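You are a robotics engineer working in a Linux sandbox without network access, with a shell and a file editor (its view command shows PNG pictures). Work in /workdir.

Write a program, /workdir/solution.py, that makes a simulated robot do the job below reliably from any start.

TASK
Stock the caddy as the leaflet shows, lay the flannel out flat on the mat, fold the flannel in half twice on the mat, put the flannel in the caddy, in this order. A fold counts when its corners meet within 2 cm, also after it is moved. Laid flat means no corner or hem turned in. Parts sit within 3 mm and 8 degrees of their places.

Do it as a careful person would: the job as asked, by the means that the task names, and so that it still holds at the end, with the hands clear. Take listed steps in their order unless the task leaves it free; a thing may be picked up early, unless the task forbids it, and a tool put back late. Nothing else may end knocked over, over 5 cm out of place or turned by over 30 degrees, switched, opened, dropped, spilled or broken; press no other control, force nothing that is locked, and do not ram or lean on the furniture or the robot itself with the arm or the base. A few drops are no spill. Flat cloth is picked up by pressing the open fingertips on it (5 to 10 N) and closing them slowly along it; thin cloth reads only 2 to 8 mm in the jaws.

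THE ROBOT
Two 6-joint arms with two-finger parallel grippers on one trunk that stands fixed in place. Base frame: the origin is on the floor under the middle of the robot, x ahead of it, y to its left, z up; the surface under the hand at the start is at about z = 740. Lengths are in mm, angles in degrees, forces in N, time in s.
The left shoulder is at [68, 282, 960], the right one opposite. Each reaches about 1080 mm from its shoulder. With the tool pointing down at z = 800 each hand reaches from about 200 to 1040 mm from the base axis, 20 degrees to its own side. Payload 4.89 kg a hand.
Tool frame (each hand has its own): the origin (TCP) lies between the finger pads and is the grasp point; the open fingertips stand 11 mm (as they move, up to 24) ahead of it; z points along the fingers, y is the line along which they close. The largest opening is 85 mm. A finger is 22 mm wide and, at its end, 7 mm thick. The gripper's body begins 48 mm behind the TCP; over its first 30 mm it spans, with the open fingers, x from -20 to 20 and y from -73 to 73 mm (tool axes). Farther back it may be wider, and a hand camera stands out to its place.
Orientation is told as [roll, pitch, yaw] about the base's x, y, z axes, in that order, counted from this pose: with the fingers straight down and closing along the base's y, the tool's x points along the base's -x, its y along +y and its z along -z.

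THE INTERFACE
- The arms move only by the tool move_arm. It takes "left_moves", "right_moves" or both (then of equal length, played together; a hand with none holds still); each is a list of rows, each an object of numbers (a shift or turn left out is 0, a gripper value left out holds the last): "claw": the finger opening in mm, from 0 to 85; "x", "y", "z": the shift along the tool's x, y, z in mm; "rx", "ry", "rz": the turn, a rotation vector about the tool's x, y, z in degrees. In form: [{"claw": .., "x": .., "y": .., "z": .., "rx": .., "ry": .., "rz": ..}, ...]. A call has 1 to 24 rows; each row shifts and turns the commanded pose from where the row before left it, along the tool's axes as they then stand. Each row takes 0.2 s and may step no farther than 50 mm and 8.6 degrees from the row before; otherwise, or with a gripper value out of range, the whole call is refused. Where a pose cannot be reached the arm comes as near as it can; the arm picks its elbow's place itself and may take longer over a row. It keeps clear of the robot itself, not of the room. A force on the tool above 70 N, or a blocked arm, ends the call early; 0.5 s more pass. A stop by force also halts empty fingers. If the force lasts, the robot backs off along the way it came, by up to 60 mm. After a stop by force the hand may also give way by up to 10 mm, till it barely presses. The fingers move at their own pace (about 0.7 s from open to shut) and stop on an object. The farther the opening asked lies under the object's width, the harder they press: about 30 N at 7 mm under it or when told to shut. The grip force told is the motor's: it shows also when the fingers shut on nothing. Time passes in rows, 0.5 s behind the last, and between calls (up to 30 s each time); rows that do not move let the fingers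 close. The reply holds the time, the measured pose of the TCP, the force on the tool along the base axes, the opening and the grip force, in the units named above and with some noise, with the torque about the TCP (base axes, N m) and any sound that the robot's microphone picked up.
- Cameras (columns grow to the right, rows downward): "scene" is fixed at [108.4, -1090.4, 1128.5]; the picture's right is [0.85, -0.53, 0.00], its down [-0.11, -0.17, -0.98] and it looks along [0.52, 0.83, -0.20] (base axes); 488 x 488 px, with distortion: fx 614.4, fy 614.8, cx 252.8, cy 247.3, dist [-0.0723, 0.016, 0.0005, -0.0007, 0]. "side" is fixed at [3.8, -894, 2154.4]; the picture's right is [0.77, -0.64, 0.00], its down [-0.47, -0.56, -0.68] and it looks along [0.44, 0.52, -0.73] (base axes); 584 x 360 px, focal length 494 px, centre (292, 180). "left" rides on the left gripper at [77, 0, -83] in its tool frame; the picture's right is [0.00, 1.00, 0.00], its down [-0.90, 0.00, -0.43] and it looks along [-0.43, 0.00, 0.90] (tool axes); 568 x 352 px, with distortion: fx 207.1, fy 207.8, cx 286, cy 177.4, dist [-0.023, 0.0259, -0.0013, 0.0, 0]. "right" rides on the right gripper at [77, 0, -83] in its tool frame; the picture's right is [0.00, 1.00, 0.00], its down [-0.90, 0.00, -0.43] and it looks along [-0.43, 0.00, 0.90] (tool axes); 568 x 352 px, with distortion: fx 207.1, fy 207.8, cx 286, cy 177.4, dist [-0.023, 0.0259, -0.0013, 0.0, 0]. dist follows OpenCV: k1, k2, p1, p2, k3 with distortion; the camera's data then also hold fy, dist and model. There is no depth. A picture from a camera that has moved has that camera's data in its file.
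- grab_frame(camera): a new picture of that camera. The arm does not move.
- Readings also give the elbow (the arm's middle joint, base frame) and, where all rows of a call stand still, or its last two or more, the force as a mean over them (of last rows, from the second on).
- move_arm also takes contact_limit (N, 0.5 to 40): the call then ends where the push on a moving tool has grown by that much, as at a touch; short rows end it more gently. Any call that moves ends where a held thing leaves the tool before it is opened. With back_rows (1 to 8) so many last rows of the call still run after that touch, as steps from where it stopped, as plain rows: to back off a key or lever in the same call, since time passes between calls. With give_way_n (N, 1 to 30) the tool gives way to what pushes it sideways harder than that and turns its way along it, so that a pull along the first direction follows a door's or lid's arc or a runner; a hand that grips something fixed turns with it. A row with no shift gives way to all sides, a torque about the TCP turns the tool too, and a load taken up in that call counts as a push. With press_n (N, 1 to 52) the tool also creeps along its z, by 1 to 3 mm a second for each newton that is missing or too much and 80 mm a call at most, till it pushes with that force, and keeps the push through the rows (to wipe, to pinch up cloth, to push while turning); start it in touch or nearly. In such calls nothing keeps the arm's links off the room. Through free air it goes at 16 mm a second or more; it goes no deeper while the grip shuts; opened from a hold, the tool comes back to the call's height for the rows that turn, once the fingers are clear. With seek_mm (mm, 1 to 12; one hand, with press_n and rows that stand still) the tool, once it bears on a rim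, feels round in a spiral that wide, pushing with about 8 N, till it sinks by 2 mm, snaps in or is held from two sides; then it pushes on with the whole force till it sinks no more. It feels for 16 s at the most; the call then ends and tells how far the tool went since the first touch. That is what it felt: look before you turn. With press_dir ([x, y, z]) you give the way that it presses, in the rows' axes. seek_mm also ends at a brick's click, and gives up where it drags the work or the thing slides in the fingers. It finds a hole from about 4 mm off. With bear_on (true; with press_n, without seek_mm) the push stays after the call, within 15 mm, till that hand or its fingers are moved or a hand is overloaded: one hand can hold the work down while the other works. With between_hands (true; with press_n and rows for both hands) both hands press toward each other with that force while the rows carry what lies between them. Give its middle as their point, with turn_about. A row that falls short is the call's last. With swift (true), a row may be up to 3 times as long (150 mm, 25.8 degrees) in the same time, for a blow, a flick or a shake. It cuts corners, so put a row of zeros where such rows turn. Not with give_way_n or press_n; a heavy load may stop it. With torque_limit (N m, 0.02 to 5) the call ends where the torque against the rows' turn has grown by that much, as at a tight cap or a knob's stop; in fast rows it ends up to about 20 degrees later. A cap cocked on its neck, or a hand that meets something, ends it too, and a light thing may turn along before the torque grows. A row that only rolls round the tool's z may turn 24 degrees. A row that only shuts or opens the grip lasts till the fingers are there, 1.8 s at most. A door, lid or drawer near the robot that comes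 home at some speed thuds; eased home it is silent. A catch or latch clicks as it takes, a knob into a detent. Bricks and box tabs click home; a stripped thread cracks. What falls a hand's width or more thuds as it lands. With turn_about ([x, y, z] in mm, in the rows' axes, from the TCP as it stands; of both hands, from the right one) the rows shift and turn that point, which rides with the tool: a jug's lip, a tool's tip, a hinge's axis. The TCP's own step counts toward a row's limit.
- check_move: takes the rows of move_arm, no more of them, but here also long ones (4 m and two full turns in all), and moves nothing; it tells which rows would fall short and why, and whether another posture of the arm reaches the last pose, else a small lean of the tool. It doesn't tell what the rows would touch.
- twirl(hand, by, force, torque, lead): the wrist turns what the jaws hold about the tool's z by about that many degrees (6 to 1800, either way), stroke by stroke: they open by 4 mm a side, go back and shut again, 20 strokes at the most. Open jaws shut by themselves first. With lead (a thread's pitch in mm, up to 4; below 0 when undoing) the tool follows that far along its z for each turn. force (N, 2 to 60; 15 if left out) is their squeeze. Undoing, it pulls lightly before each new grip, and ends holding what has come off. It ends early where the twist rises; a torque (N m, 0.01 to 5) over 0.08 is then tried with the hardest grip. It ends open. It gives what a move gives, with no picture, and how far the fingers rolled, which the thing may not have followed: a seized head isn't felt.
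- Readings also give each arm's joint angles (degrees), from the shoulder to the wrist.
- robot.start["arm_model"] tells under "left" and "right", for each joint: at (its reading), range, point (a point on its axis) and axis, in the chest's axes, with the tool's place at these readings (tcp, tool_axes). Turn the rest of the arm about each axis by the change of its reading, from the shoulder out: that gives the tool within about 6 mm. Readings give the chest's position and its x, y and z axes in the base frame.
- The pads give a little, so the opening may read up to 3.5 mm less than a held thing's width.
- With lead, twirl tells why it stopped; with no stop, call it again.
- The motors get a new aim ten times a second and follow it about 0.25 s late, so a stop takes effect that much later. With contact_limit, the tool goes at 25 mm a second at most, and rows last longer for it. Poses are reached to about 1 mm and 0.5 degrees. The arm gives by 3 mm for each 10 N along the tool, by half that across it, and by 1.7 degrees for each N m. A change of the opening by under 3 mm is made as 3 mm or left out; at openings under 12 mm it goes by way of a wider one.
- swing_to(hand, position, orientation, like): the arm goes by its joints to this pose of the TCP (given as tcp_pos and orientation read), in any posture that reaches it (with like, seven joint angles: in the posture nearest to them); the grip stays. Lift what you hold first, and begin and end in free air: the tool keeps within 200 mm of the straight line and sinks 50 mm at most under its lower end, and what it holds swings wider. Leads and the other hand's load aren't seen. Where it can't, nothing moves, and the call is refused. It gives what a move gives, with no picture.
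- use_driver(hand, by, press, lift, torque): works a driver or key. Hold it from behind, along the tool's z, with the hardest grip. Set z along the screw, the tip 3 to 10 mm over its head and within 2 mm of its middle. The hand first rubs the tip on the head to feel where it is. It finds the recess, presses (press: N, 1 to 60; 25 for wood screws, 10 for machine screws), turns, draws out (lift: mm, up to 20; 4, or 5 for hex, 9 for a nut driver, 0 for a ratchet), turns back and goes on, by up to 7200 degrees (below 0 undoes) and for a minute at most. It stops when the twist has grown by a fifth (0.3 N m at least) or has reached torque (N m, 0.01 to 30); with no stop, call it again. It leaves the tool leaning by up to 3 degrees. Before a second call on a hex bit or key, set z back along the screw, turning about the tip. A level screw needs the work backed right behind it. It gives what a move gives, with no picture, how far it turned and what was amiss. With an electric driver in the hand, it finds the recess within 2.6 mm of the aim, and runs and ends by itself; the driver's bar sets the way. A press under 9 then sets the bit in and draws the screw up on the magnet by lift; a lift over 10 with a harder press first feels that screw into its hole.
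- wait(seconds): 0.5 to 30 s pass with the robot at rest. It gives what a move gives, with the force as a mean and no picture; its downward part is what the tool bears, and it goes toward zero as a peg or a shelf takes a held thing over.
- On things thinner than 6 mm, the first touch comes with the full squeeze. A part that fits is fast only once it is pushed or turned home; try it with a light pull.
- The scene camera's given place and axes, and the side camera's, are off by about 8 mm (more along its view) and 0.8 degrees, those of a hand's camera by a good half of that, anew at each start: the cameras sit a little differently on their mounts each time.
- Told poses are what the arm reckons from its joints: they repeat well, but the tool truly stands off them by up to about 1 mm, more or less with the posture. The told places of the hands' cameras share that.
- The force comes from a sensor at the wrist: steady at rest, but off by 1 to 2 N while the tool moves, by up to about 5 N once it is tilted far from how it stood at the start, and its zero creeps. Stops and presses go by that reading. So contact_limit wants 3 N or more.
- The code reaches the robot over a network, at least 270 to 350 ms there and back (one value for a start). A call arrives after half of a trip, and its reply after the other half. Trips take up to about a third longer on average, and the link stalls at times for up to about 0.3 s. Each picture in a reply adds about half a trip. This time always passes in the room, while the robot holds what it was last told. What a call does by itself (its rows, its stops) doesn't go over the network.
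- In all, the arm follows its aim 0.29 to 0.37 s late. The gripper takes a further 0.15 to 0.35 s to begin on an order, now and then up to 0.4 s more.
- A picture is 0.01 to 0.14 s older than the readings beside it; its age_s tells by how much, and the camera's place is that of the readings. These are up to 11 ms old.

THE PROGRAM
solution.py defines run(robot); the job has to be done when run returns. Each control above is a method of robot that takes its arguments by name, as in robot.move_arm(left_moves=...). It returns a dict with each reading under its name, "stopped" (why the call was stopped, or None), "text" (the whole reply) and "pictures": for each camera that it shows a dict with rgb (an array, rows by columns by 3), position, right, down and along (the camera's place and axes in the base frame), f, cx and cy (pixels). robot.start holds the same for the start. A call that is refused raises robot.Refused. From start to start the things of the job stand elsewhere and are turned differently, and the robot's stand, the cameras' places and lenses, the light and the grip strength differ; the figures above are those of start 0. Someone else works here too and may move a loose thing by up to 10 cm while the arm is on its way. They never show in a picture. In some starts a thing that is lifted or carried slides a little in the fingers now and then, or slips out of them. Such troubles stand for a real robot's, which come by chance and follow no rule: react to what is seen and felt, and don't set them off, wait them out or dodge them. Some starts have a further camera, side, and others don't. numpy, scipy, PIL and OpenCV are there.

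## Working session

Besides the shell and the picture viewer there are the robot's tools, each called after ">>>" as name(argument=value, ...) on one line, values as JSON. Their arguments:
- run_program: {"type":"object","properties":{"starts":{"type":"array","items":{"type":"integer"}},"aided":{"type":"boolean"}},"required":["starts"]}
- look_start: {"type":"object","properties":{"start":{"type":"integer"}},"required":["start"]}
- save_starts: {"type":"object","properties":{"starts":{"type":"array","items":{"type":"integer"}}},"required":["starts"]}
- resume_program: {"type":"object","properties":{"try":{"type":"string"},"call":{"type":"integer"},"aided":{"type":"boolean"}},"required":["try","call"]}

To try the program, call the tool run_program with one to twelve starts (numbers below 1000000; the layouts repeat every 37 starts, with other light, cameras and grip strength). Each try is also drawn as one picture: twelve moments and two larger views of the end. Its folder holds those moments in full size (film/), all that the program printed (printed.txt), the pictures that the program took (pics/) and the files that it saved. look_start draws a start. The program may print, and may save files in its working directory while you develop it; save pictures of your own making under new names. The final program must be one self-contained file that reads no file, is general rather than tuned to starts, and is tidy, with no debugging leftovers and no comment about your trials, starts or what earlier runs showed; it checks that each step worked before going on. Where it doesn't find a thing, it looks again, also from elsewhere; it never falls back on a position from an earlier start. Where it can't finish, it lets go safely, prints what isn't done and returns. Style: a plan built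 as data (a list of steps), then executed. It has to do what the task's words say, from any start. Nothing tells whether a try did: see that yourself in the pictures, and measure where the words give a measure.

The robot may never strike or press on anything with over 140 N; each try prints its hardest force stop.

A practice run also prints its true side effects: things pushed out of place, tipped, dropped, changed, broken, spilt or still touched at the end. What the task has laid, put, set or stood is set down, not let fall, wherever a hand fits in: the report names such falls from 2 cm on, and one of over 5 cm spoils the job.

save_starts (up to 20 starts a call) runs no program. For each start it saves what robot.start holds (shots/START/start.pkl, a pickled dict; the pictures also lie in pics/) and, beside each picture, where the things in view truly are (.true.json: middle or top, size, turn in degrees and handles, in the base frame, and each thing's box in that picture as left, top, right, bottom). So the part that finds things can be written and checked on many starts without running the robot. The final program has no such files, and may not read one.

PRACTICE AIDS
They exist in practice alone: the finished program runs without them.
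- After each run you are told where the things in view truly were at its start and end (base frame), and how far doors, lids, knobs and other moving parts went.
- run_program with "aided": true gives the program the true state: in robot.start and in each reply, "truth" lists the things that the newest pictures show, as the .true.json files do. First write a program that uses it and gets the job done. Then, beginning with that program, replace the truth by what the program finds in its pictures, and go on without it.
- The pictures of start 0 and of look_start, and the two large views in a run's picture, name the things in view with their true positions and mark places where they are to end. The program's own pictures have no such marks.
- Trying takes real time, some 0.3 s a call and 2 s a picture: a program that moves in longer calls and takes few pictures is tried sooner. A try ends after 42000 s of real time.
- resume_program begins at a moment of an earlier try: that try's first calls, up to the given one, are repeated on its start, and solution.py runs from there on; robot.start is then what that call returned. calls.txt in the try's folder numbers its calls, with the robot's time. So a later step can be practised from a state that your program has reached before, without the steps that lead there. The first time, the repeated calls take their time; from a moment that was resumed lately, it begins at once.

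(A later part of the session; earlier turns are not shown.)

```bash
cd /workdir; cat src/c_see.py src/f_fold.py; cat dev/exp5.py
```

```text
# ---------------------------------------------------------------- seeing the flannel

CLOTH, LAYER = 300.0, 3.0


def cloth_mask(view):
    """The pixels that show the yellow flannel."""
    rgb = cv2.GaussianBlur(view.rgb, (0, 0), 0.7)
    red, green, blue = np.moveaxis(np.log(rgb + 4), -1, 0)
    amount = (rgb[..., 0] + rgb[..., 1]) / 2 - rgb[..., 2]
    mask = ((green - blue) - 0.6 * np.abs(red - green) > 0.38) & (amount > 12)
    inner = ndimage.binary_erosion(mask, iterations=2)
    return inner | (mask & (amount > 0.45 * ndimage.maximum_filter(amount, 5)))


def patch_edge(patch, points, least=600):
    """The points along the edge of the largest patch; none if it is too small."""
    contours = cv2.findContours(patch.astype(np.uint8), cv2.RETR_EXTERNAL, cv2.CHAIN_APPROX_NONE)[0]
    best = max(contours, key=cv2.contourArea, default=None)
    if best is None or cv2.contourArea(best) < least:
        raise Mishap
    return points[best[:, 0, 1], best[:, 0, 0]]


def lying_outline(view, middle, half):
    """The outline of the flannel on the level plane through middle, as plane points."""
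    points = grid(middle, (half, half), 1.0, middle[2])
    return patch_edge(ndimage.binary_opening(view.sample(cloth_mask(view), points) > 0.5), points)[:, :2]


def hanging_outline(view, backdrop, top):
    """The outline of the flannel that hangs from top, on the upright plane that faces the camera."""
    sideways = at_height(across(unit((top - view.position)[:2])), 0)
    points = top + grid((0, -290), (130, 170), 1.0, 0.0)[..., :2] @ np.array([sideways, UP])
    yellow, was_yellow = (picture.sample(cloth_mask(picture), points) > 0.5 for picture in (view, backdrop))
    blue, was_blue = (picture.sample(cv2.GaussianBlur(picture.rgb[..., 2], (0, 0), 0.5), points) for picture in (view, backdrop))
    darkened = blue + 8 < 0.7 * ndimage.minimum_filter(was_blue, 3)
    return patch_edge(darkened | (yellow & ~ndimage.binary_dilation(was_yellow, iterations=2)), points), sideways


def extreme(points, direction, band=1.5):
    reach = points @ direction
    return points[reach > reach.max() - band].mean(axis=0)


def area(outline):
    return cv2.contourArea(outline.astype(np.float32))


class Corner(NamedTuple):
    """A corner of the flannel, the direction of one of its hems, and the direction into the cloth across that hem."""
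    point: np.ndarray
    along: np.ndarray
    inward: np.ndarray

    def refound(self, outline, reach=45.0):
        """The same corner on this outline."""
        near = outline[norm(outline - self.point) < reach]
        if len(near) < 40:
            raise Mishap
        axes = np.array([self.along, self.inward])
        tip = extreme(near, -self.along - self.inward)
        s, t = axes @ (outline[norm(outline - tip) < 50] - tip).T
        hem, end = (s > 5) & (s < 22) & (t < s), (t > 4) & (t < 16) & (s < t)
        if hem.sum() < 5 or end.sum() < 5:
            return self._replace(point=tip)
        return self._replace(point=tip + np.array([np.median(s[end]), np.median(t[hem])]) @ axes)


def hem_corners(outline, outward):
    """The corners at both ends of the hem that faces this way, from the right to the left as seen from the robot."""
    ends = sorted((extreme(outline, outward + side * across(outward)) for side in (1, -1)), key=lambda point: point.sum())
    along = unit(ends[1] - ends[0])
    inward = -across(along) * np.sign(across(along) @ outward)
    return [Corner(ends[0], along, inward), Corner(ends[1], -along, inward)]


def flaws(outline, size):
    """By how much a rectangle of this size and the outline differ: at its worst corner, along its hems, and in its sides."""
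    box = cv2.minAreaRect(outline.astype(np.float32))
    sides = [np.array([*heading(box[2] + 90 * k)]) for k in range(4)]
    corners = np.array([extreme(outline, a + b) for a, b in zip(sides, np.roll(sides, -1, axis=0))])
    lengths = norm(corners - np.roll(corners, 1, axis=0))
    polygon = corners.astype(np.float32)
    hems = max(abs(cv2.pointPolygonTest(polygon, (float(x), float(y)), True)) for x, y in outline[::3])
    return corners, lengths, hems


# ---------------------------------------------------------------- handling the flannel

FINGERTIPS = tip_ahead(0.0)
HANG_HEIGHT, GRAB_TILT, CORNER_BITE = 1270.0, 68.0, 13.0
HEM_BITE, MAT_MARGIN, FULL_REACH = 11.0, 14.0, 1088.0
STIFFNESS = 0.75


def held_at(hand, point, yaw, least=0.0):
    return leant_to_reach(hand, np.asarray(point, float), yaw, FINGERTIPS, least=least)


def sidelong(point, azimuth, back=0.0):
    """The pose of a hand that points at the point from the side."""
    return pose(point - back * at_height(heading(azimuth), 0), azimuth, GRAB_TILT * heading(azimuth))


class Folder:
    """Spreads the flannel, folds it and puts it away."""

    def __init__(self, rig, bench):
        self.rig, self.bench = rig, bench
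        self.backdrop = None

    def on_mat(self, ahead, aside, rise=0.0):
        return at_height(placed((ahead, aside), self.bench.mat), MAT_TOP + rise)

    def direction(self, angle):
        return heading(self.bench.mat[2] + angle)

    def fingertips(self, hand):
        q = self.rig.aim[hand]
        return q[:3] + FINGERTIPS * tool_axes(q)[:, 2]

    def overview(self, layers=1, right=None):
        """The flannel's outline on the mat, seen from above by the left hand."""
        rig = self.rig
        paths = {"left": [at_least(rig.aim["left"], 880), leant_to_reach("left", self.on_mat(-35, 0, 370), 0.0)]}
        if right is not None:
            paths["right"] = [at_least(rig.aim["right"], 880), right]
        rig.move(paths, claw=dict.fromkeys(paths, 85))
        return lying_outline(rig.look("left"), self.on_mat(0, 0, layers * LAYER), 300)

    def carry(self, paths, **options):
        """Move the hands, and make sure that they still hold the flannel."""
        stopped = self.rig.move(paths, **options)
        if min(self.rig.opening(hand) for hand in paths) < 0.7:
            log("LOST", stopped)  #D
            raise Mishap

    def let_go(self, hands, opening=30.0):
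        rig = self.rig
        rig.grip({hand: [opening] for hand in hands})
        rig.move({hand: [shifted(rig.aim[hand], 60 * UP)] for hand in hands}, step=30)

    def pinch_pose(self, hand, corner, bite, level, yaw):
        """The pose from which one finger presses on the hem, by the corner, and the other on the ground beside it."""
        opening = bite + 13
        point = at_height(corner.point + 9 * corner.along + (bite - opening / 2) * corner.inward, level)
        toward = bearing(corner.along * np.sign(corner.along @ (point - shoulder(hand))[:2]))
        return leant_to_reach(hand, point, yaw + wrap(bearing(corner.along) - yaw, 180), tip_ahead(opening) + 5, toward)

    def pinch(self, corners, yaws, layers=1, bite=HEM_BITE):
        """Look closely at the corners, one for each hand, and pinch their hems."""
        rig, level, corners = self.rig, MAT_TOP + layers * LAYER, dict(corners)

        def poses(rise):
            return {hand: shifted(self.pinch_pose(hand, corner, bite, level, yaws[hand]), rise * UP) for hand, corner in corners.items()}

        rig.move({hand: [at_least(q, 900), q] for hand, q in poses(55).items()}, claw=dict.fromkeys(corners, 85))
        for hand, corner in corners.items():
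            corners[hand] = corner.refound(lying_outline(rig.look(hand), at_height(corner.point, level), 90))
            log("corner", hand, corner.point, corners[hand].point, bearing(corner.along))  #D
        rig.move({hand: [shifted(q, 45 * UP), shifted(q, 35 * UP), shifted(q, 25 * UP), shifted(q, 12 * UP), q] for hand, q in poses(0).items()},
                 claw=dict.fromkeys(corners, bite + 13))
        rig.grip({hand: (bite + 13) * np.array([1, 1, 1, 0.5, 0, 0]) for hand in corners}, press_n=7.0)
        for hand in corners: rig.look(hand)  #D
        self.carry({hand: [shifted(rig.aim[hand], 12 * UP)] for hand in corners})
        return corners

    # -- spreading

    def hang_point(self):
        local = Block(self.bench.mat, MAT_SIZE, 0).local(np.array([690.0, 260.0]))
        return at_height(self.on_mat(*np.clip(local, 55 - np.array(MAT_SIZE) / 2, np.array(MAT_SIZE) / 2 - 55)), HANG_HEIGHT)

    def watch_pose(self):
        top = self.hang_point()
        return sidelong(at_height(top, 925), bearing(top - shoulder("right")), 170)

    def lift_heap(self):
        """Take the heap at a point that sticks out, but not at its very ends, which are likely to be corners."""
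        rig = self.rig
        outline = self.overview(right=self.watch_pose())
        self.backdrop = rig.look("right")
        rig.move({"right": [shifted(rig.aim["right"], (-60, -220, 40))]})
        tips = cv2.approxPolyDP(cv2.convexHull(outline.astype(np.float32)), 5, True)[:, 0].astype(float)
        gaps = norm(tips[:, None] - tips)
        ends = np.unravel_index(gaps.argmax(), gaps.shape)
        tip = tips[np.argmax(norm(tips - outline.mean(axis=0)) - 100 * (gaps[list(ends)].min(axis=0) < 35))]
        inward = unit(outline[norm(outline - tip) < 30].mean(axis=0) - tip)
        log("heap", tips[list(ends)].tolist(), tip, inward)  #D
        q = self.pinch_pose("left", Corner(tip - 9 * across(inward), across(inward), inward), 18, MAT_TOP + LAYER, 0.0)
        rig.move({"left": [shifted(q, 70 * UP)]})
        outline = lying_outline(rig.look("left"), at_height(tip, MAT_TOP + LAYER), 90)
        near = outline[norm(outline - tip) < 30]
        if len(near) < 20:
            raise Mishap
        q = shifted(q, at_height(extreme(near, -inward) - tip, 0))
        rig.move({"left": [shifted(q, 60 * UP), shifted(q, 45 * UP), shifted(q, 30 * UP)]}, claw={"left": 31})
        rig.move({"left": [q]}, contact_limit=5.0)
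        rig.grip({"left": 31 * np.array([1, 1, 1, 0.5, 0, 0])}, press_n=7.0, press_dir=downward(q))
        rig.look("left")  #D
        self.carry({"left": [shifted(rig.aim["left"], 40 * UP)]})
        self.carry({"left": [shifted(rig.aim["left"], 220 * UP), held_at("left", self.hang_point(), -60.0)]})
        rig.move({"right": [self.watch_pose()]})

    def sight_tail(self, top):
        """The lowest tip of the hanging flannel, and its middle and its width a little above that tip."""
        view = self.rig.look("right")
        outline, sideways = hanging_outline(view, self.backdrop, top)
        tip = extreme(outline, -UP)
        level = outline[(np.abs(outline[:, 2] - tip[2] - CORNER_BITE) < 0.7) & (norm(outline - tip) < 45)]
        if len(level) == 0:
            raise Mishap
        ends = extreme(level, sideways, 0.5), extreme(level, -sideways, 0.5)
        return view.position, np.mean(ends, axis=0), norm(ends[0] - ends[1])

    def take_lowest_corner(self):
        """Turn the hanging flannel until its lowest corner is edge-on to the right hand, and grasp that; returns the length between the hands."""
        rig, top, hung = self.rig, self.fingertips("left"), self.rig.aim["left"]
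        azimuth, eyes, middles, widths = rig.aim["right"][5], [], [], []

        def turn_to(yaw):
            self.carry({"left": [held_at("left", top, yaw)] * 5})

        def turned(point, angle):
            return top + turn_matrix("z", angle) @ (point - top)

        for yaw in (-60.0, 0.0, 60.0):
            turn_to(yaw)
            eye, middle, width = self.sight_tail(top)
            eyes.append(turned(eye, -yaw)), middles.append(turned(middle, -yaw)), widths.append(width)
        bite, miss = triangulate(eyes, middles)
        angles = np.arange(0.0, 180.0, 2.0)
        shown = np.abs(np.sin(np.radians(angles[:, None] - [bearing(bite - eye) for eye in eyes])))
        plane = angles[np.argmax(shown @ (np.array(widths) - 2) / norm(shown))]
        log("tail", bite - top, miss, widths, plane, norm(bite - top))  #D
        yaw = wrap(azimuth - plane, 180)
        turn_to(yaw)
        bite = turned(bite, yaw)
        eye, middle, width = self.sight_tail(top)
        seen = eye + unit(middle - eye) * norm(bite - eye)
        log("tail again", seen - bite, width)  #D
        q = sidelong(seen, azimuth)
        q = shifted(q, -10 * tool_axes(q)[:, 2])
        rig.move({"right": [shifted(q, -75 * at_height(heading(azimuth), 0)), q, q]}, step=30, claw={"right": 50})
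        rig.look("right")  #D
        rig.grip({"right": [0]})
        rig.look("right")  #D
        self.carry({"right": [shifted(q, 20 * UP)]})
        return norm(seen - top)

    def holding(self, ahead, rise, span, yaws, least=(0.0, 0.0)):
        """The poses in which the hands hold a hem across the mat, from its right edge on."""
        aside = MAT_MARGIN + 10 - MAT_SIZE[1] / 2
        return {hand: held_at(hand, self.on_mat(ahead, aside + span * (hand == "left"), rise), yaws[hand], tilt) for hand, tilt in zip(HANDS, least)}

    def stretch(self, poses):
        """Widen the span until the hem is just taut; poses(span) tells where the hands are."""
        rig, along = self.rig, at_height(self.direction(90), 0)
        for span in np.arange(250.0, 310.0, 5.0):
            self.carry({hand: [q] * 3 for hand, q in poses(span).items()})
            pull = (rig.force("right") - rig.force("left")) @ along / 2
            if span == 250:
                slack = pull
            log("stretch", span, pull - slack)  #D
            if pull - slack > 0.8:
                return span - (pull - slack - 0.8) / STIFFNESS
        return span

    def lay(self, depth, span, yaws, end, rise):
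        """Swing the hanging flannel out over the mat and draw it back down, so that it settles behind the held hem."""
        start = end + depth + 20
        while norm((self.on_mat(start, MAT_MARGIN + 10 - MAT_SIZE[1] / 2) - shoulder("right"))[:2]) > FULL_REACH:
            start -= 2
        tilts = [norm(q[3:5]) for q in self.holding(start, depth + 15, 280, yaws).values()]

        def ready(width):
            return self.holding(start - 130, depth + 40, width, yaws, tilts)

        if span is None:
            self.carry({hand: [q] for hand, q in ready(250).items()}, step=35)
            span = self.stretch(ready)
        self.carry({hand: [q] * 6 for hand, q in ready(span).items()}, step=35)
        self.rig.look("scene")  #D
        way = [self.holding(start, depth + 15, span, yaws, tilts), self.holding(start - 70, depth - 75, span, yaws, 0.8 * np.array(tilts)),
               self.holding(end + 50, 45, span, yaws), self.holding(end, rise, span, yaws)]
        log("lay", start - end, span, tilts)  #D
        self.carry({hand: [poses[hand] for poses in way] for hand in HANDS}, step=46)

    def next_corner(self, outline):
        """The corner at the far end of the hem that runs out from the right hand on its right."""
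        held = self.fingertips("right")[:2]
        reach = norm(outline - held)
        first = min(bearing(point - held) for point in outline[(reach > 170) & (reach < 320)])
        tip = extreme(outline[reach < 325], heading(first - 45))
        hem = outline[(np.abs(norm(outline - tip) - 60) < 3) & ((outline - tip) @ heading(first) < -30)]
        along = unit(extreme(hem, heading(first - 90)) - tip) if len(hem) else -heading(first)
        log("next", tip, norm(tip - held), first, bearing(-along))  #D
        return Corner(tip, along, -across(along))

    def spread(self):
        rig, near = self.rig, MAT_MARGIN + HEM_BITE - MAT_SIZE[0] / 2
        self.lift_heap()
        length = self.take_lowest_corner()
        yaws = {"left": rig.aim["left"][5], "right": 50.0}
        self.lay(240, length - 8, yaws, near - 25, 20)
        self.let_go(["left"], 45)
        corner = self.next_corner(self.overview())
        self.pinch({"left": corner}, {"left": 30.0})
        held, taken = self.fingertips("right"), self.fingertips("left")
        self.carry({"right": [held_at("right", held + (15, 5, 120), 50.0), held_at("right", held + (40, 20, 300), 50.0)],
                    "left": [held_at("left", taken + (-25, 0, 130), rig.aim["left"][5]), held_at("left", held + (110, 255, 310), 75.0)]}, step=35)
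        self.lay(290, None, {"left": 90.0, "right": 50.0}, near, 8)
        for hand in HANDS: rig.look(hand)  #D
        self.let_go(HANDS)
        outline = self.overview(right=CLEAR)
        log("FLAT", area(outline) / CLOTH ** 2, *flaws(outline, None))  #D

    # -- folding

    def fold(self, angle, layers, yaws):
        """Take the hem that faces away from the angle, and lay it on the one opposite."""
        rig, way = self.rig, self.direction(angle)
        bite, level = HEM_BITE + 6 * (layers - 1), MAT_TOP + layers * LAYER
        outline = self.overview(layers, CLEAR)
        taken = self.pinch(zip(HANDS[::-1], hem_corners(outline, -way)), yaws, layers, bite)
        grips = {hand: self.fingertips(hand)[:2] for hand in HANDS}
        span = norm(grips["left"] - grips["right"])
        middle, along = np.mean(list(grips.values()), axis=0), np.abs(across(way))
        crease = (self.bench.mat[:2] - middle) @ way + MAT_MARGIN - np.abs(self.direction(0) @ way) * MAT_SIZE[0] / 2 - np.abs(self.direction(90) @ way) * MAT_SIZE[1] / 2

        def holding(middle, along, rise):
            return {hand: held_at(hand, at_height(middle + SIDE[hand] * span / 2 * along, level + rise),
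                                  yaws[hand] + wrap(bearing(along) - yaws[hand], 180)) for hand in HANDS}

        def follow(*stations, **options):
            self.carry({hand: [poses[hand] for poses in stations] for hand in HANDS}, **options)

        def targets(guesses):
            found = {hand: guesses[hand].refound(lying_outline(rig.look(hand), at_height(guesses[hand].point, level), 110), 70) for hand in HANDS}
            log("targets", *[found[hand].point for hand in HANDS], *[found[hand].point - guesses[hand].point for hand in HANDS])  #D
            ends = [found[hand].point for hand in HANDS]
            line = unit(ends[0] - ends[1])
            return found, np.mean(ends, axis=0), line, across(line) * np.sign(across(line) @ way)

        follow(holding(middle + crease * way, along, 80), holding(middle + crease * way, along, 195), step=25)
        guesses = {hand: Corner(middle + (crease + 150) * way + SIDE[hand] * (span / 2 + 9) * along, -SIDE[hand] * along, -way) for hand in HANDS}
        guesses, goal, along, way = targets(guesses)
        follow(holding(goal - 150 * way, along, 140), holding(goal - 60 * way, along, 48), step=25)
        guesses, goal, along, way = targets(guesses)
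        follow(holding(goal - 35 * way, along, 22), holding(goal - bite * way, along, 4 + layers * LAYER), step=15)
        for hand in HANDS: rig.look(hand)  #D
        self.let_go(HANDS)
        for hand in HANDS: rig.look(hand)  #D

    def stow(self):
        rig, bench, yaws = self.rig, self.bench, {"left": -90.0, "right": 90.0}
        outline = self.overview(4, CLEAR)
        log("FOLDED", *flaws(outline, None))  #D
        self.pinch(zip(HANDS[::-1], hem_corners(outline, self.direction(0))), yaws, 4, 24.0)
        grips = {hand: self.fingertips(hand) for hand in HANDS}
        span = norm(grips["left"] - grips["right"])
        self.carry({hand: [held_at(hand, grips[hand] + (-20, 0, 90), yaws[hand]), held_at(hand, grips[hand] + (-70, 0, 200), yaws[hand])] for hand in HANDS}, step=25)

        def over_tray(ahead, rise):
            return {hand: held_at(hand, at_height(bench.in_caddy(np.add(TRAY_MIDDLE, (ahead, SIDE[hand] * span / 2))), TRAY_FLOOR + rise), yaws[hand]) for hand in HANDS}

        self.carry({hand: [q] * 4 for hand, q in over_tray(80, 210).items()}, step=25)
        rig.look("scene")  #D
        way = [over_tray(85, 135), over_tray(40, 100), over_tray(-25, 40), over_tray(-52, 14)]
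        self.carry({hand: [poses[hand] for poses in way] for hand in HANDS}, step=20)
        self.let_go(HANDS, 36)
        rig.move({"left": [at_least(rig.aim["left"], 950), PARKED["left"]], "right": [at_least(rig.aim["right"], 950), pose(at_height(bench.in_caddy(TRAY_MIDDLE), 950))]}, claw=dict.fromkeys(HANDS, 85))
        rig.look("right")


CLEAR = pose((600, -120, 950))


def run(robot):
    rig, bench = Rig(robot), Bench()
    stocker, folder = Stocker(rig, bench), Folder(rig, bench)
    try:
        stocker.survey()
        folder.spread()
        folder.fold(90, 1, {"left": 0.0, "right": 0.0})
        folder.fold(0, 2, {"left": -90.0, "right": 90.0})
        folder.stow()
    except Mishap:
        import traceback
        log("MISHAP", " < ".join(f"{f.name}:{f.lineno}" for f in traceback.extract_tb(__import__("sys").exc_info()[2])))
        rig.look("scene")
    finally:
        pickle.dump(_PICS, open("pics.pkl", "wb"))
```

```bash
cd /workdir; cat src/d_bench.py src/e_stock.py; cat dev/exp4.py
```

```text
# ---------------------------------------------------------------- the things

TABLE = 740.0
MAT_SIZE, MAT_TOP = (376.0, 396.0), TABLE + 2
CADDY_SIZE, WALL_TOP, RACK_TOP, PIN_TOP = (300.0, 236.0), TABLE + 31, TABLE + 27.7, TABLE + 48
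TRAY_MIDDLE, TRAY_FLOOR, SOCKET_FLOOR = (-32.0, 0.0), TABLE + 6, TABLE + 8
SLOTS = [(118.0, 94.0), (118.0, 58.0), (118.0, 22.0)]
PINS = [(118.0, -14.0), (118.0, -48.0)]
RECESS = (118.0, -90.0)
WOOD = (0.32, -0.43)
TABS = [(u + end, v) for u, v in SLOTS for end in (-22.5, 22.5)]


def caddy_shape(spacing):
    tray = prism(rectangle((-32, 0), (236, 236), 0.2), TABLE, WALL_TOP, spacing)
    rack = prism(rectangle((118, 0), (64, 236), 0.2), TABLE, RACK_TOP, spacing)
    return np.vstack([tray[tray[:, 0] < 80], rack[rack[:, 0] > 92]])


MAT_SHAPE = prism(rectangle((0, 0), MAT_SIZE, 6), TABLE, MAT_TOP, 20)
CADDY_SHAPE = caddy_shape(14)
RACK_SHAPE = np.vstack([caddy_shape(6), marking(circle(38.4) + RECESS, RACK_TOP)]
                       + [marking(rectangle(tab, (7, 22), 0.2), RACK_TOP) for tab in TABS])
STANCES = (np.eye(3), turn_matrix("y", 90), turn_matrix("z", 90) @ turn_matrix("x", 90))
LABEL_HALF, LID, BEVEL = 73.0, 10.0, 0.25


class Kind(NamedTuple):
    """A sort of part. Its frame lies in its middle, with z upward when it stands; its tone is relative to the table's."""
    name: str
    size: tuple
    tone: tuple
    seat_level: float

    @property
    def round(self):
        return self.size[0] == self.size[1]

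    @property
    def core(self):
        """The stretch of its axis that has the tone."""
        return (self.size[2] / 2 - LID if self is POT else -self.size[2] / 2), self.size[2] / 2

    def extent(self, stance):
        return np.abs(STANCES[stance] @ self.size)

    def frame(self, place, level, stance=0):
        return level_frame(place, level + self.extent(stance)[2] / 2) @ frame(np.zeros(3), STANCES[stance])

    def block_round(self, own):
        """The upright box round a part that has this frame."""
        yaw = bearing(own[:, np.argmin(np.abs(own[2, :3]))])
        size = np.abs(turn_matrix("z", -yaw) @ own[:3, :3]) @ self.size
        return Block(at_height(own[:, 3], yaw), size[:2], own[2, 3] + size[2] / 2, 1.0, own[2, 3] - size[2] / 2)

    @lru_cache
    def shape(self):
        outline = circle(self.size[0]) if self.round else rectangle((0, 0), self.size[:2], 1.5)
        shape = prism(outline, *self.core, 4.5, crease=True)
        if self is POT:
            seam = shape[:, 8] == -1
            shape[seam, 6:9], shape[seam, 12] = shape[seam, 9:12], True
            body = prism(0.98 * outline, -self.size[2] / 2, self.core[0], 4.5)
            shape = np.vstack([shape, body[body[:, 8] != 1]])
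        shape[:, :3] -= BEVEL * np.abs(shape[:, 8:9]) * (shape[:, 6:9] + shape[:, 9:12])
        return shape


STICKS = (Kind("red stick", (30.0, 20.0, 62.0), (0.87, -0.24, -0.47), SOCKET_FLOOR),
          Kind("green stick", (30.0, 20.0, 62.0), (-0.21, -0.55, 0.15), SOCKET_FLOOR),
          Kind("white stick", (30.0, 20.0, 62.0), (0.18, -0.16, 0.65), SOCKET_FLOOR))
DRUM = Kind("felt drum", (26.0, 26.0, 28.0), (0.21, -0.29, 0.54), RACK_TOP)
POT = Kind("polish pot", (36.0, 36.0, 48.0), (0.18, -0.16, -0.55), SOCKET_FLOOR)


class Part:
    """A part: its kind, its seat in the caddy's frame, and where and how it was last seen at rest."""

    def __init__(self, kind, seat):
        self.kind, self.seat, self.seated = kind, seat, False
        self.place, self.level, self.stance = None, TABLE, 0

    @property
    def frame(self):
        return self.kind.frame(self.place, self.level, self.stance)

    @property
    def block(self):
        size = self.kind.extent(self.stance)
        rounding = size[0] / 2 if self.kind.round and self.stance == 0 else 0.0
        return Block(self.place, size[:2] - 2 * rounding, self.level + size[2], rounding)


# ---------------------------------------------------------------- seeing the things

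def likeness(tones, wanted, shade=0.0):
    """How like the wanted tone the tones are (0 to 1); they may be darker by the shade."""
    misses = tones - wanted
    misses[..., 2] -= np.clip(misses[..., 2], -shade, 0)
    return np.exp(-0.5 * ((misses / (np.array([0.06, 0.06, 0.25]) + 0.12 * np.abs(wanted))) ** 2).sum(axis=-1))


def grid(middle, half, cell, z):
    x, y = np.meshgrid(*[c + np.arange(-h, h + 1e-6, cell) for c, h in zip(middle[:2], half)], indexing="ij")
    return np.dstack([x, y, np.full_like(x, z)])


def layers(views, images, points, blocks=()):
    """What each view's image shows at a two-dimensional array of points; NaN where it does not see them."""
    return np.array([np.where(in_sight(view, points, blocks), view.sample(image, points), np.nan) for view, image in zip(views, images)])


def mean_seen(values, axis=None):
    return np.nansum(values, axis=axis) / (np.isfinite(values).sum(axis=axis) + 0.3)


def contrast(image, inner, outer):
    return cv2.filter2D(image, -1, inner / inner.sum() - outer / outer.sum(), borderType=cv2.BORDER_REPLICATE)


def bare_table(view):
    """The silhouette of all that hides the blue table top."""
    points, blue = grid((800, 50), (200, 550), 8.0, TABLE), view.tones[..., 1] - view.tones[..., 0]
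    level = np.percentile(view.sample(blue, points)[view.shows(points)], 92)
    return Silhouette(view, (blue - level + 0.3) / 0.18)


def footprint(views, size):
    """The rough place of a rectangle of this size that hides the table top; None if there is none."""
    points = grid((850, 100), (380, 700), 4.0, TABLE)
    bare = np.sort(np.nan_to_num(layers(views, [bare_table(view).outside for view in views], points)), axis=0)[-2]
    best = (0.5, None)
    for yaw in np.arange(-30.0, 31.0, 2.0):
        gap = Block(np.array([0, 0, yaw]), size, 0).gap(grid((0, 0), (280, 280), 4.0, 0))
        score = contrast(bare, np.abs(gap - 9) < 7, np.abs(gap + 9) < 7)
        if score.max() > best[0]:
            best = (score.max(), at_height(points.reshape(-1, 3)[score.argmax()], yaw))
    log("footprint", *best)  #D
    return best[1]


def calibrate(views, fingers, mat, caddy):
    """How both cameras sit on their mounts, and the exact places of mat and caddy; None if the pictures do not fit."""
    plain = [bare_table(view) for view in views]
    pads = [(view, view.pads(), np.eye(4)) for view in fingers]

    def sights(values, pictures):
        for view in pictures + fingers:
            view.mount(values[:12].reshape(2, 6)[HANDS.index(view.hand)])
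        things = (MAT_SHAPE, level_frame(values[12:15])), (CADDY_SHAPE, level_frame(values[15:]))
        return [(view, *thing) for view in pictures for thing in things]

    spread = [4, 4, 6, 0.5, 0.5, 0.5] * 2 + [10, 10, 3] * 2
    values, _ = fit(lambda trial: sights(trial, plain), np.r_[np.zeros(12), mat, caddy], spread, (20, 12, 6))
    values, _ = fit(lambda trial: sights(trial, views), values, spread, (4, 3))
    values, quality = fit(lambda trial: sights(trial, views) + pads, values, spread, (6, 4, 2.5, 2))
    log("calibration", quality, np.round(values, 2).tolist())  #D
    return (dict(zip(HANDS, values[:12].reshape(2, 6))), values[12:15], values[15:]) if quality > 0.75 else None


class Bench:
    """What is known of the things on the table."""

    def __init__(self):
        self.mat = self.caddy = None
        self.table_tones = {}
        self.parts = []

    def colours(self, view):
        return view.tones - self.table_tones[view.hand]

    def in_caddy(self, spot):
        return at_height(placed(spot, self.caddy), self.caddy[2])

    def level(self, points):
        """The height of the surface under the points."""
        gaps = [Block(place, size, 0).gap(points) for place, size in ((self.caddy, CADDY_SIZE), (self.mat, MAT_SIZE))]
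        return np.select([gaps[0] < 0, gaps[1] < 0], [TRAY_FLOOR, MAT_TOP], TABLE)

    def caddy_blocks(self):
        walls = [((u, 0), (9, 236)) for u in (-145.5, 81.5)] + [((-32, v), (236, 9)) for v in (-113.5, 113.5)]
        return [Block(self.in_caddy((118, 0)), (64, 236), RACK_TOP)] + [Block(self.in_caddy(spot), size, WALL_TOP) for spot, size in walls]

    def part_blocks(self, without):
        return [part.block for part in self.parts if part is not without and part.place is not None]

    def blocks(self, without):
        """What stands in the way of this part."""
        pins = [Block(self.in_caddy(pin), (0, 0), PIN_TOP, 3) for pin in PINS if pin != without.seat]
        return self.caddy_blocks() + pins + self.part_blocks(without)

    def learn_table(self, views):
        points = grid(self.caddy, (160, 500), 6.0, TABLE)
        for hand in HANDS:
            seen = np.vstack([view.sample(view.tones, points)[view.shows(points)] for view in views if view.hand == hand])
            blue = seen[:, 1] - seen[:, 0]
            self.table_tones[hand] = np.median(seen[blue > np.percentile(blue, 95) - 0.2], axis=0)

    def read_rack(self, views):
        """List the parts in the leaflet's order, each stick with the slot that is marked in its colour."""
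        points = np.insert(placed(TABS, self.caddy), 2, RACK_TOP, axis=1).reshape(3, 2, 3)
        marks = np.column_stack([np.nanmedian(layers(views, [self.colours(view)[..., k] for view in views], points), axis=(0, 2)) for k in (0, 1)])
        slots, kinds = optimize.linear_sum_assignment(norm(marks[:, None] - np.array([kind.tone[:2] for kind in STICKS])))
        self.parts = [Part(STICKS[kind], SLOTS[slot]) for slot, kind in zip(slots, kinds)] + [Part(DRUM, pin) for pin in PINS] + [Part(POT, RECESS)]

    def refit_caddy(self, views, blocks, guess=None, near=None):
        """Fit the caddy where it was last seen, or at the guess; with near, only by its edges round that spot of it."""
        place = self.caddy if guess is None else guess
        shape = RACK_SHAPE if near is None else RACK_SHAPE[norm(RACK_SHAPE[:, :2] - near) < 105]
        woods = [Silhouette(view, (norm(self.colours(view)[..., :2] - WOOD) - 0.1) / 0.16) for view in views]
        for pictures, spread, searches in ((woods, (6, 6, 2), (14, 8, 4)), (views, (2, 2, 0.5), (2.5, 2))):
            p0, q0 = place, locals().get("quality")  #D
            place, quality = fit(lambda trial: [(view, shape, level_frame(trial)) for view in pictures], place, spread, searches, blocks)
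        log("caddy", q0, quality, np.round(place, 2).tolist(), (p0 - self.caddy)[:2], (place - p0)[:2])  #D
        if quality > 0.5:
            self.caddy = place
            for part in self.parts:
                if part.seated:
                    part.place = self.in_caddy(part.seat)
        return quality > 0.5

    def match(self, part, views, place, stance, search=5):
        """Fit the part near the place: how well outline and colour agree (0 to 1), the place and the level."""
        kind, blocks = part.kind, self.blocks(part)
        level = part.level if part.seated else float(self.level(place))
        spread = (6, 6, 1e-3 if kind.round and stance == 0 else 30)
        place, quality = fit(lambda trial: [(view, kind.shape(), kind.frame(trial, level, stance)) for view in views],
                             place, spread, (search, 3, 2), blocks)
        inside = [(x, y, kind.core[1] - z) for x in (-7, 7) for y in (-6, 6) for z in (2, 0.3 * np.ptp(kind.core))]
        points = carried(kind.frame(place, level, stance), [inside])
        colour = mean_seen(layers(views, [likeness(self.colours(view), kind.tone, 0.6) for view in views], points, blocks))
        log("   match", kind.name, stance, quality, colour, np.round(place, 1).tolist())  #D
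        return quality * (colour > 0.3), place, level

    def refit(self, part, views):
        """Bring the part's place up to date; False if it is not seen there."""
        quality, place, _ = self.match(part, views, part.place, part.stance)
        if quality > 0.55:
            part.place = place
        return quality > 0.55

    def read_label(self, pot, views):
        """Turn the standing pot's frame so that its label faces along -x."""
        angles = np.arange(0.0, 360.0, 2.0)
        rim = np.insert(heading(angles).T, 2, 0, axis=1)
        points = pot.frame[:3, 3] + rim * pot.kind.size[0] / 2 + np.array([-3.0, 3.0, 9.0])[:, None, None] * UP
        white = layers(views, [likeness(self.colours(view), STICKS[2].tone, 0.7) for view in views], points, self.blocks(pot))
        toward = np.array([view.position for view in views])[:, None, None] - points
        weights = np.clip((toward * rim).sum(axis=-1) / norm(toward) - 0.15, 0, 1) / norm(toward) ** 2
        votes = np.nansum(weights * (np.minimum(white, 0.6) - 0.3), axis=(0, 1))
        scores = (np.abs(wrap(angles[:, None] - angles)) < LABEL_HALF) @ votes
        pot.place[2] = wrap(bearing(heading(angles) @ np.exp((scores - scores.max()) / np.abs(votes).max())) + 180)
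        log("   label", pot.place[2])  #D

    def candidates(self, part, views, points, stance):
        """The places among the points where the part's colour fills the room that it would take up, best first."""
        kind, size, solid = part.kind, part.kind.extent(stance), [Block(self.caddy, CADDY_SIZE, RACK_TOP)]
        if stance == 0:
            heights = size[2] / 2 + np.linspace(max(kind.core[0] + 2, 10 - size[2] / 2), kind.core[1] - 2, 2 + 2 * (size[2] > 50))
        else:
            heights, size = size[2] * np.array([0.4, 0.8]), np.array([np.ptp(kind.core), size[1]])
        level, images = self.level(points), [likeness(self.colours(view), kind.tone, 0.6) for view in views]
        filled = np.mean([mean_seen(layers(views, images, points + (level + z)[..., None] * UP, self.caddy_blocks()[:1]), 0) for z in heights], axis=0)
        bare = layers(views, [likeness(self.colours(view), np.zeros(3), 0.8) for view in views], points + TABLE * UP, solid)
        free = np.maximum(np.nan_to_num(bare).max(axis=0), 0.6 * (level > TABLE))
        taken = np.any([block.gap(points) < 6 for block in self.caddy_blocks() + self.part_blocks(part)], axis=0)
        found, round_about = [], kind.round and stance == 0
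        for yaw in np.arange(0.0, 1.0 if round_about else 180.0, 22.5):
            shape = Block(np.array([0, 0, yaw]), *(((0, 0), 0, size[0] / 2) if round_about else (size[:2], 0)))
            gap = shape.gap(grid((0, 0), (51, 51), 3.0, 0))
            ring = np.abs(gap - 11) < 5
            score = contrast(filled, gap < 0, ring) * np.clip(cv2.filter2D(free, -1, ring / ring.sum()) / 0.3 - 0.8, 0, 1) * ~taken
            peaks = (score == ndimage.maximum_filter(score, 11)) & (score > 0.12)
            found += [(value, at_height(point, yaw)) for value, point in zip(score[peaks], points[peaks])]
        best = []
        for value, place in sorted(found, key=lambda item: -item[0]):
            if all(norm((place - other)[:2]) > 20 for other in best) and len(best) < 3:
                best.append(place)
                log("   candidate", kind.name, stance, value, place)  #D
        return best

    def search(self, part, views, middle, half):
< truncated lines 285-341 >
..., -110) for x, y in 45 * heading(np.arange(0, 181, 30)).T]
    points += [(84 + x, y, -90 + z) for x, z in 26 * heading(np.arange(0, 360, 45)).T for y in (0, 20)]
    return np.vstack([points, np.array(points) * [1, -1, 1]])


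def clearance(points, blocks):
    return min([points[:, 2].min() - TABLE] + [np.maximum(block.gap(points), points[:, 2] - block.top).min() for block in blocks])


def grips(kind):
    """The ways to grip a part, apart from its symmetry: merit, the tool's frame in the part's, width."""
    for tilt, sign, side in itertools.product(TILTS, (1, -1), range(2 - kind.round)):
        for depth in ((19.0, 14.0, 9.0) if tilt < 90 else (kind.size[2] / 2,)) * (tilt > 0 or sign > 0):
            axes, width = turn_matrix("z", 90 * side) @ lean_matrix((sign * tilt, 0)) @ TOOL_DOWN, kind.size[1 - side]
            past_axis = 6.0 * (kind.round or tilt == 90) * at_height(axes[:2, 2], 0)
            tips = (kind.size[2] / 2 - depth) * UP + past_axis
            yield 0.6 * min(depth, 19), frame(tips - tip_ahead(width) * axes[:, 2], axes), width


def symmetries(kind):
    """The turns after which a part looks the same, but for the pot's label."""
    flips = (0,) if kind is POT else (0, 180)
    spins = np.arange(0, 360, 10 if kind.round else 180)
    return [frame(np.zeros(3), turn_matrix("z", spin) @ turn_matrix("x", flip)) for flip in flips for spin in spins]


def pose_merit(hand, tool, width, play, blocks):
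    """How good it is to have the tool there; minus infinity if it cannot be."""
    if abs(tool[2, 1]) > 0.05 or tool[2, 2] > -0.5:
        return -np.inf
    q = pose_of(tool)
    postures = [Posture(hand, shifted(q, rise * UP)) for rise in (0, 100)]
    if abs(q[5]) > 135 or postures[0].wrist[0] > 950 or not all(posture.fine(12) for posture in postures):
        return -np.inf
    room, tilt = clearance(np.vstack([carried(tool, hand_points(width, play)), postures[0].underside()]), blocks), norm(q[3:5])
    if room < -1.5:
        return -np.inf
    return 3 * min(room, 6) + 0.2 * min(room, 20) - 15 * (room < 0) - abs(q[5]) / 45 - 0.1 * tilt - (tilt / 18) ** 2


def plan_carry(bench, part, goal):
    """The best hold that suits both the part's place and the goal, and the part's frame at the goal in the caddy's frame."""
    blocks = bench.blocks(part) + [Block(bench.caddy, CADDY_SIZE, TRAY_FLOOR), Block(bench.mat, MAT_SIZE, MAT_TOP)]
    end, turns = part.kind.frame(goal.place(bench), goal.level, goal.stance), symmetries(part.kind)
    label_turned = (1 - np.eye(len(turns))) * 12 * (part.kind is POT and part.stance == 0)
    best = (-np.inf, None)
    for (bonus, grip, width), hand in itertools.product(grips(part.kind), HANDS[::-1]):
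        puts = [bonus + pose_merit(hand, end @ turn @ grip, width, RELEASE_PLAY, blocks) for turn in turns]
        if max(puts) + 22 > best[0]:
            merits = np.add.outer([pose_merit(hand, part.frame @ turn @ grip, width, JAW_PLAY, blocks) for turn in turns], puts) - label_turned
            if merits.max() > best[0]:
                pick, put = (turns[k] for k in np.unravel_index(merits.argmax(), merits.shape))
                best = (merits.max(), (Hold(hand, pick @ grip, width), np.linalg.inv(level_frame(bench.caddy)) @ end @ put @ pick.T))
    return best[1]


def plan_route(bench, part):
    """The next goal of a part, with its plan: the seat, or else the tray, from where a new hold brings it further."""
    goals = [Goal(part.seat, part.kind.seat_level, 0, PIN_TOP if part.kind is DRUM else RACK_TOP),
             Goal(REGRASP_SPOT, TRAY_FLOOR, 0, TRAY_FLOOR)]
    if part.stance:
        goals.append(Goal(REGRASP_SPOT, TRAY_FLOOR, part.stance, TRAY_FLOOR))
    for goal in goals:
        plan = plan_carry(bench, part, goal)
        if plan:
            return goal, *plan
    raise Failed(f"no hold brings the {part.kind.name} to its seat")


def cruise_height(bench, part, hold, start, end):
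    """The least height of the TCP at which hand and part pass clear of everything between the two poses."""
    points = np.vstack([hand_points(hold.width, 0.0), carried(np.linalg.inv(hold.grip), part.kind.shape()[:, :3])])
    way = [start + share * (end - start) for share in np.linspace(0, 1, 25)]
    swept, blocks = np.vstack([at_height(q, 0) + points @ tool_axes(q).T for q in way]), bench.blocks(part)
    tops = np.max([np.where(block.gap(swept) < 12, block.top, TRAY_FLOOR) for block in blocks], axis=0)
    return max((tops - swept[:, 2]).max() + 12, end[2])


# ---------------------------------------------------------------- stocking

PARKED = {"left": pose((640, 480, 1000)), "right": pose((640, -420, 1000))}
SURVEY_MIDDLES = {"left": (730.0, 250.0), "right": (730.0, -170.0)}
SURVEY_STATIONS = (((0, 0, 1000), 0, (0, 0)), ((20, -90, 960), 55, (0, 18)), ((110, -30, 940), 100, (8, 0)), ((-70, 0, 930), 0, (32, 0)),
                   ((20, 90, 960), -55, (0, -18)), ((110, 30, 940), -100, (8, 0)), ((60, 0, 960), 0, (-15, 0)))
PART_RANGE = ((830.0, -150.0), (290.0, 480.0))
SAFE_FOOT = TABLE + 85
PECKS = ((0, 0), (2.4, 0), (-2.4, 0), (0, 2), (0, -2), (0, 0), (4.8, 0), (-4.8, 0))
RING = np.vstack([1.1 * heading(np.arange(0, 361, 45)).T, (0, 0)])


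class Stocker:
    """Finds the things on the table and puts the parts into the caddy."""

    def __init__(self, rig, bench):
        self.rig, self.bench = rig, bench

    def tour(self, offset=(0.0, 0.0)):
        """Pictures of the table from all round."""
        views = []
        self.rig.move({hand: [at_least(self.rig.aim[hand], 930)] for hand in HANDS}, claw=dict.fromkeys(HANDS, 85))
        for point, yaw, lean in SURVEY_STATIONS:
            self.rig.move({hand: [pose(at_height(np.add(SURVEY_MIDDLES[hand], offset), 0) + point, yaw, lean)] for hand in HANDS})
            views += [self.rig.look(hand) for hand in HANDS]
        return views

    def survey(self):
        """Calibrate the cameras, and find mat, caddy and parts."""
        rig, bench = self.rig, self.bench
        for offset in ((0, 0), (-40, 70), (-40, -70)):
            views = self.tour(offset)
            fingers = [FingerView([view for view in views if view.hand == hand]) for hand in HANDS]
            places = [footprint(views, size) for size in (MAT_SIZE, CADDY_SIZE)]
            found = all(place is not None for place in places) and calibrate(views, fingers, *places)
            if found:
                rig.mounts, bench.mat, bench.caddy = found
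                rig.eyes = {view.hand: view.told for view in fingers}
                for view in views:
                    view.mount(rig.mounts[view.hand])
                bench.learn_table(views)
                bench.read_rack(views)
                for part in bench.parts:
                    bench.search(part, views, *PART_RANGE)
                return
        raise Failed("the mat and the caddy were not found")

    def make_room(self, hand):
        """Park the other hand."""
        other = HANDS[1 - HANDS.index(hand)]
        if norm(self.rig.aim[other] - PARKED[other]) > 10:
            self.rig.move({other: [at_least(self.rig.aim[other], 930), PARKED[other]]})

    def look_round(self, spot):
        """Three pictures of a spot of the table, from different sides."""
        hand, views = "right" if spot[1] < 60 else "left", []
        self.make_room(hand)
        for yaw in (-60.0, 0.0, 60.0):
            q = leant_to_reach(hand, at_height(spot[:2] - 50 * heading(yaw), 920), yaw)
            self.rig.move({hand: [at_least(self.rig.aim[hand], 900), q]}, claw={hand: 85})
            views.append(self.rig.look(hand))
        return views

    def find_caddy(self, views):
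        """Bring the caddy's place up to date, also if it has been moved."""
        bench = self.bench
        if not bench.refit_caddy(views, bench.part_blocks(None)):
            views = self.tour()
            place = footprint(views, CADDY_SIZE)
            if place is None or not bench.refit_caddy(views, [], place):
                raise Failed("the caddy was not found")

    def find_part(self, part):
        """Look for a part that is not where it was: first round that place, then all over the table."""
        last, part.place, part.seated = part.place, None, False
        if last is not None and self.bench.search(part, self.look_round(last), last, (170, 170)):
            return
        views = self.tour()
        self.find_caddy(views)
        if not self.bench.search(part, views, *PART_RANGE):
            raise Failed(f"the {part.kind.name} was not found")

    def holds(self, hold):
        return -4.5 < self.rig.opening(hold.hand) - hold.width < 2.5

    def release(self, hand, opening):
        self.rig.grip({hand: [opening]})
        self.rig.move({hand: [shifted(self.rig.aim[hand], 12 * UP), at_least(self.rig.aim[hand], 870)]})

    def pick(self, part, hold):
        """Take the part; returns the hold as the camera measures it."""
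        rig, bench, hand, views = self.rig, self.bench, hold.hand, []
        self.make_room(hand)
        for rise, least in ((95, 880), (42, 838)):
            seen, over = part.place, at_least(shifted(hold.pose(part.frame), rise * UP), least)
            rig.move({hand: [over] if views else [at_least(rig.aim[hand], least), over]}, claw={hand: 85})
            views.append(rig.look(hand))
            if not bench.refit(part, views) or norm(part.place[:2] - seen[:2]) > 8:
                raise Mishap
        q = hold.pose(part.frame)
        rig.grip({hand: [hold.width + JAW_PLAY]})
        rig.move({hand: [shifted(q, min(27.0, part.block.top - part.level) * UP)]})
        blocked = rig.move({hand: [q]}, contact_limit=5.0)
        if not blocked:
            rig.grip({hand: [0]})
        if blocked or not self.holds(hold):
            self.release(hand, hold.width + JAW_PLAY)
            raise Mishap
        miss = np.linalg.inv(part.frame @ hold.grip) @ rig.tool(hand)
        rig.look(hand)  #D
        log("   miss", miss[:3, 3].round(2).tolist(), np.degrees(miss[0, 2]))  #D
        return hold._replace(grip=hold.grip @ frame(miss[:3, 3] * [1, 0, 1], turn_matrix("y", np.degrees(miss[0, 2]))))

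    def carry(self, part, hold, path, **options):
        """Move the held part, and make sure that it is still there."""
        self.rig.move({hold.hand: path}, **options)
        if not self.holds(hold):
            part.place = self.rig.aim[hold.hand][:3].copy()
            self.release(hold.hand, hold.width + JAW_PLAY)
            raise Mishap

    def put_back(self, part, hold):
        """Set the held part down where it came from."""
        home = hold.pose(part.frame)
        height = home[2] + SAFE_FOOT - part.level
        self.carry(part, hold, [at_least(self.rig.aim[hold.hand], height), at_least(home, height), shifted(home, 15 * UP)])
        self.carry(part, hold, [shifted(home, -3 * UP)], contact_limit=4.0)
        self.release(hold.hand, hold.width + JAW_PLAY)

    def put(self, part, hold, goal, end):
        """Carry the held part to the goal, where its frame in the caddy's is to be end, and set it down."""
        rig, bench, hand = self.rig, self.bench, hold.hand

        def aim(rise, ahead=0.0, aside=0.0):
            q = hold.pose(level_frame(bench.caddy) @ end)
            return shifted(q, at_height(ahead * heading(q[5]) + aside * heading(q[5] + 90), rise))

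        def sees_caddy(near=None):
            view = rig.look(hand)
            blocks = bench.part_blocks(part) + [part.kind.block_round(view.tool @ np.linalg.inv(hold.grip))]
            return bench.refit_caddy([view], blocks, near=near)

        def short():
            return rig.pose(hand)[2] - aim(0)[2]

        entry = goal.rim - goal.level + 9
        height = cruise_height(bench, part, hold, rig.aim[hand], aim(entry))
        self.carry(part, hold, [at_least(rig.aim[hand], height), at_least(aim(0), height)], step=40)
        if not sees_caddy():
            log("CADDY LOST")  #D
            self.put_back(part, hold)
            self.find_caddy(self.tour())
            raise Mishap
        self.carry(part, hold, [at_least(aim(0), height), aim(entry)], step=30)
        for count, offset in enumerate(PECKS):
            if count % 5 == 0:
                sees_caddy(goal.spot)
            over = aim(max(entry, short()), *offset)
            self.carry(part, hold, [over, aim(-3, *offset)], contact_limit=4.0)
            log("SHORT", short(), offset, rig.force(hand), rig.reading[hand + "_wrist_torque"])  #D
            if short() > 10:
                self.carry(part, hold, [aim(short(), *spot) for spot in RING + offset], press_n=5.0, press_dir=downward(over))
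                log("SHORT ring", short())  #D
            if 2 < short() < 17:
                self.carry(part, hold, [aim(-3, *offset)], contact_limit=8.0)
                log("SHORT+", short())  #D
            if short() < 10:
                break
            self.carry(part, hold, [shifted(rig.aim[hand], 5 * UP)])
        else:
            self.put_back(part, hold)
            raise Mishap
        rig.look(hand)  #D
        self.release(hand, hold.width + RELEASE_PLAY)
        part.place, part.level, part.stance, part.seated = goal.place(bench), goal.level, goal.stance, goal.spot == part.seat
        rig.grip({hand: [85]})
        if not self.rests(part, [rig.look(hand)]) and not self.rests(part, self.look_round(part.place)):
            log("NOT SEEN")  #D
            raise Mishap

    def rests(self, part, views):
        """Whether the pictures show the part where it was set down."""
        bench = self.bench
        bench.refit_caddy(views, bench.part_blocks(None))
        quality, place, _ = bench.match(part, views, part.place, part.stance)
        log("check", quality, (place - part.place)[:2])  #D
        return quality > 0.55 and norm((place - part.place)[:2]) < (3 if part.seated else 8)

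    def stock(self, index):
        """Seat one part."""
        part = self.bench.parts[index]
        lost = part.place is None
        for attempt in range(8):
            if lost:
                self.find_part(part)
            goal, hold, end = plan_route(self.bench, part)
            log("STOCK", part.kind.name, part.place, part.stance, goal, hold.hand, hold.pose(part.frame), hold.pose(level_frame(self.bench.caddy) @ end))  #D
            try:
                self.put(part, self.pick(part, hold), goal, end)
                lost = False
            except Mishap:
                print("mishap", part.kind.name, self.rig.reading["t"])  #D
                lost = True
            if part.seated:
                return
        raise Failed(f"the {part.kind.name} could not be seated")


def run(robot):
    rig, bench = Rig(robot), Bench()
    stocker = Stocker(rig, bench)
    try:
        stocker.survey()
        for index in range(6):
            try:
                stocker.stock(index)
            except Failed as e:
                print("FAILED", e)
    finally:
        pickle.dump(_PICS, open("pics.pkl", "wb"))
```

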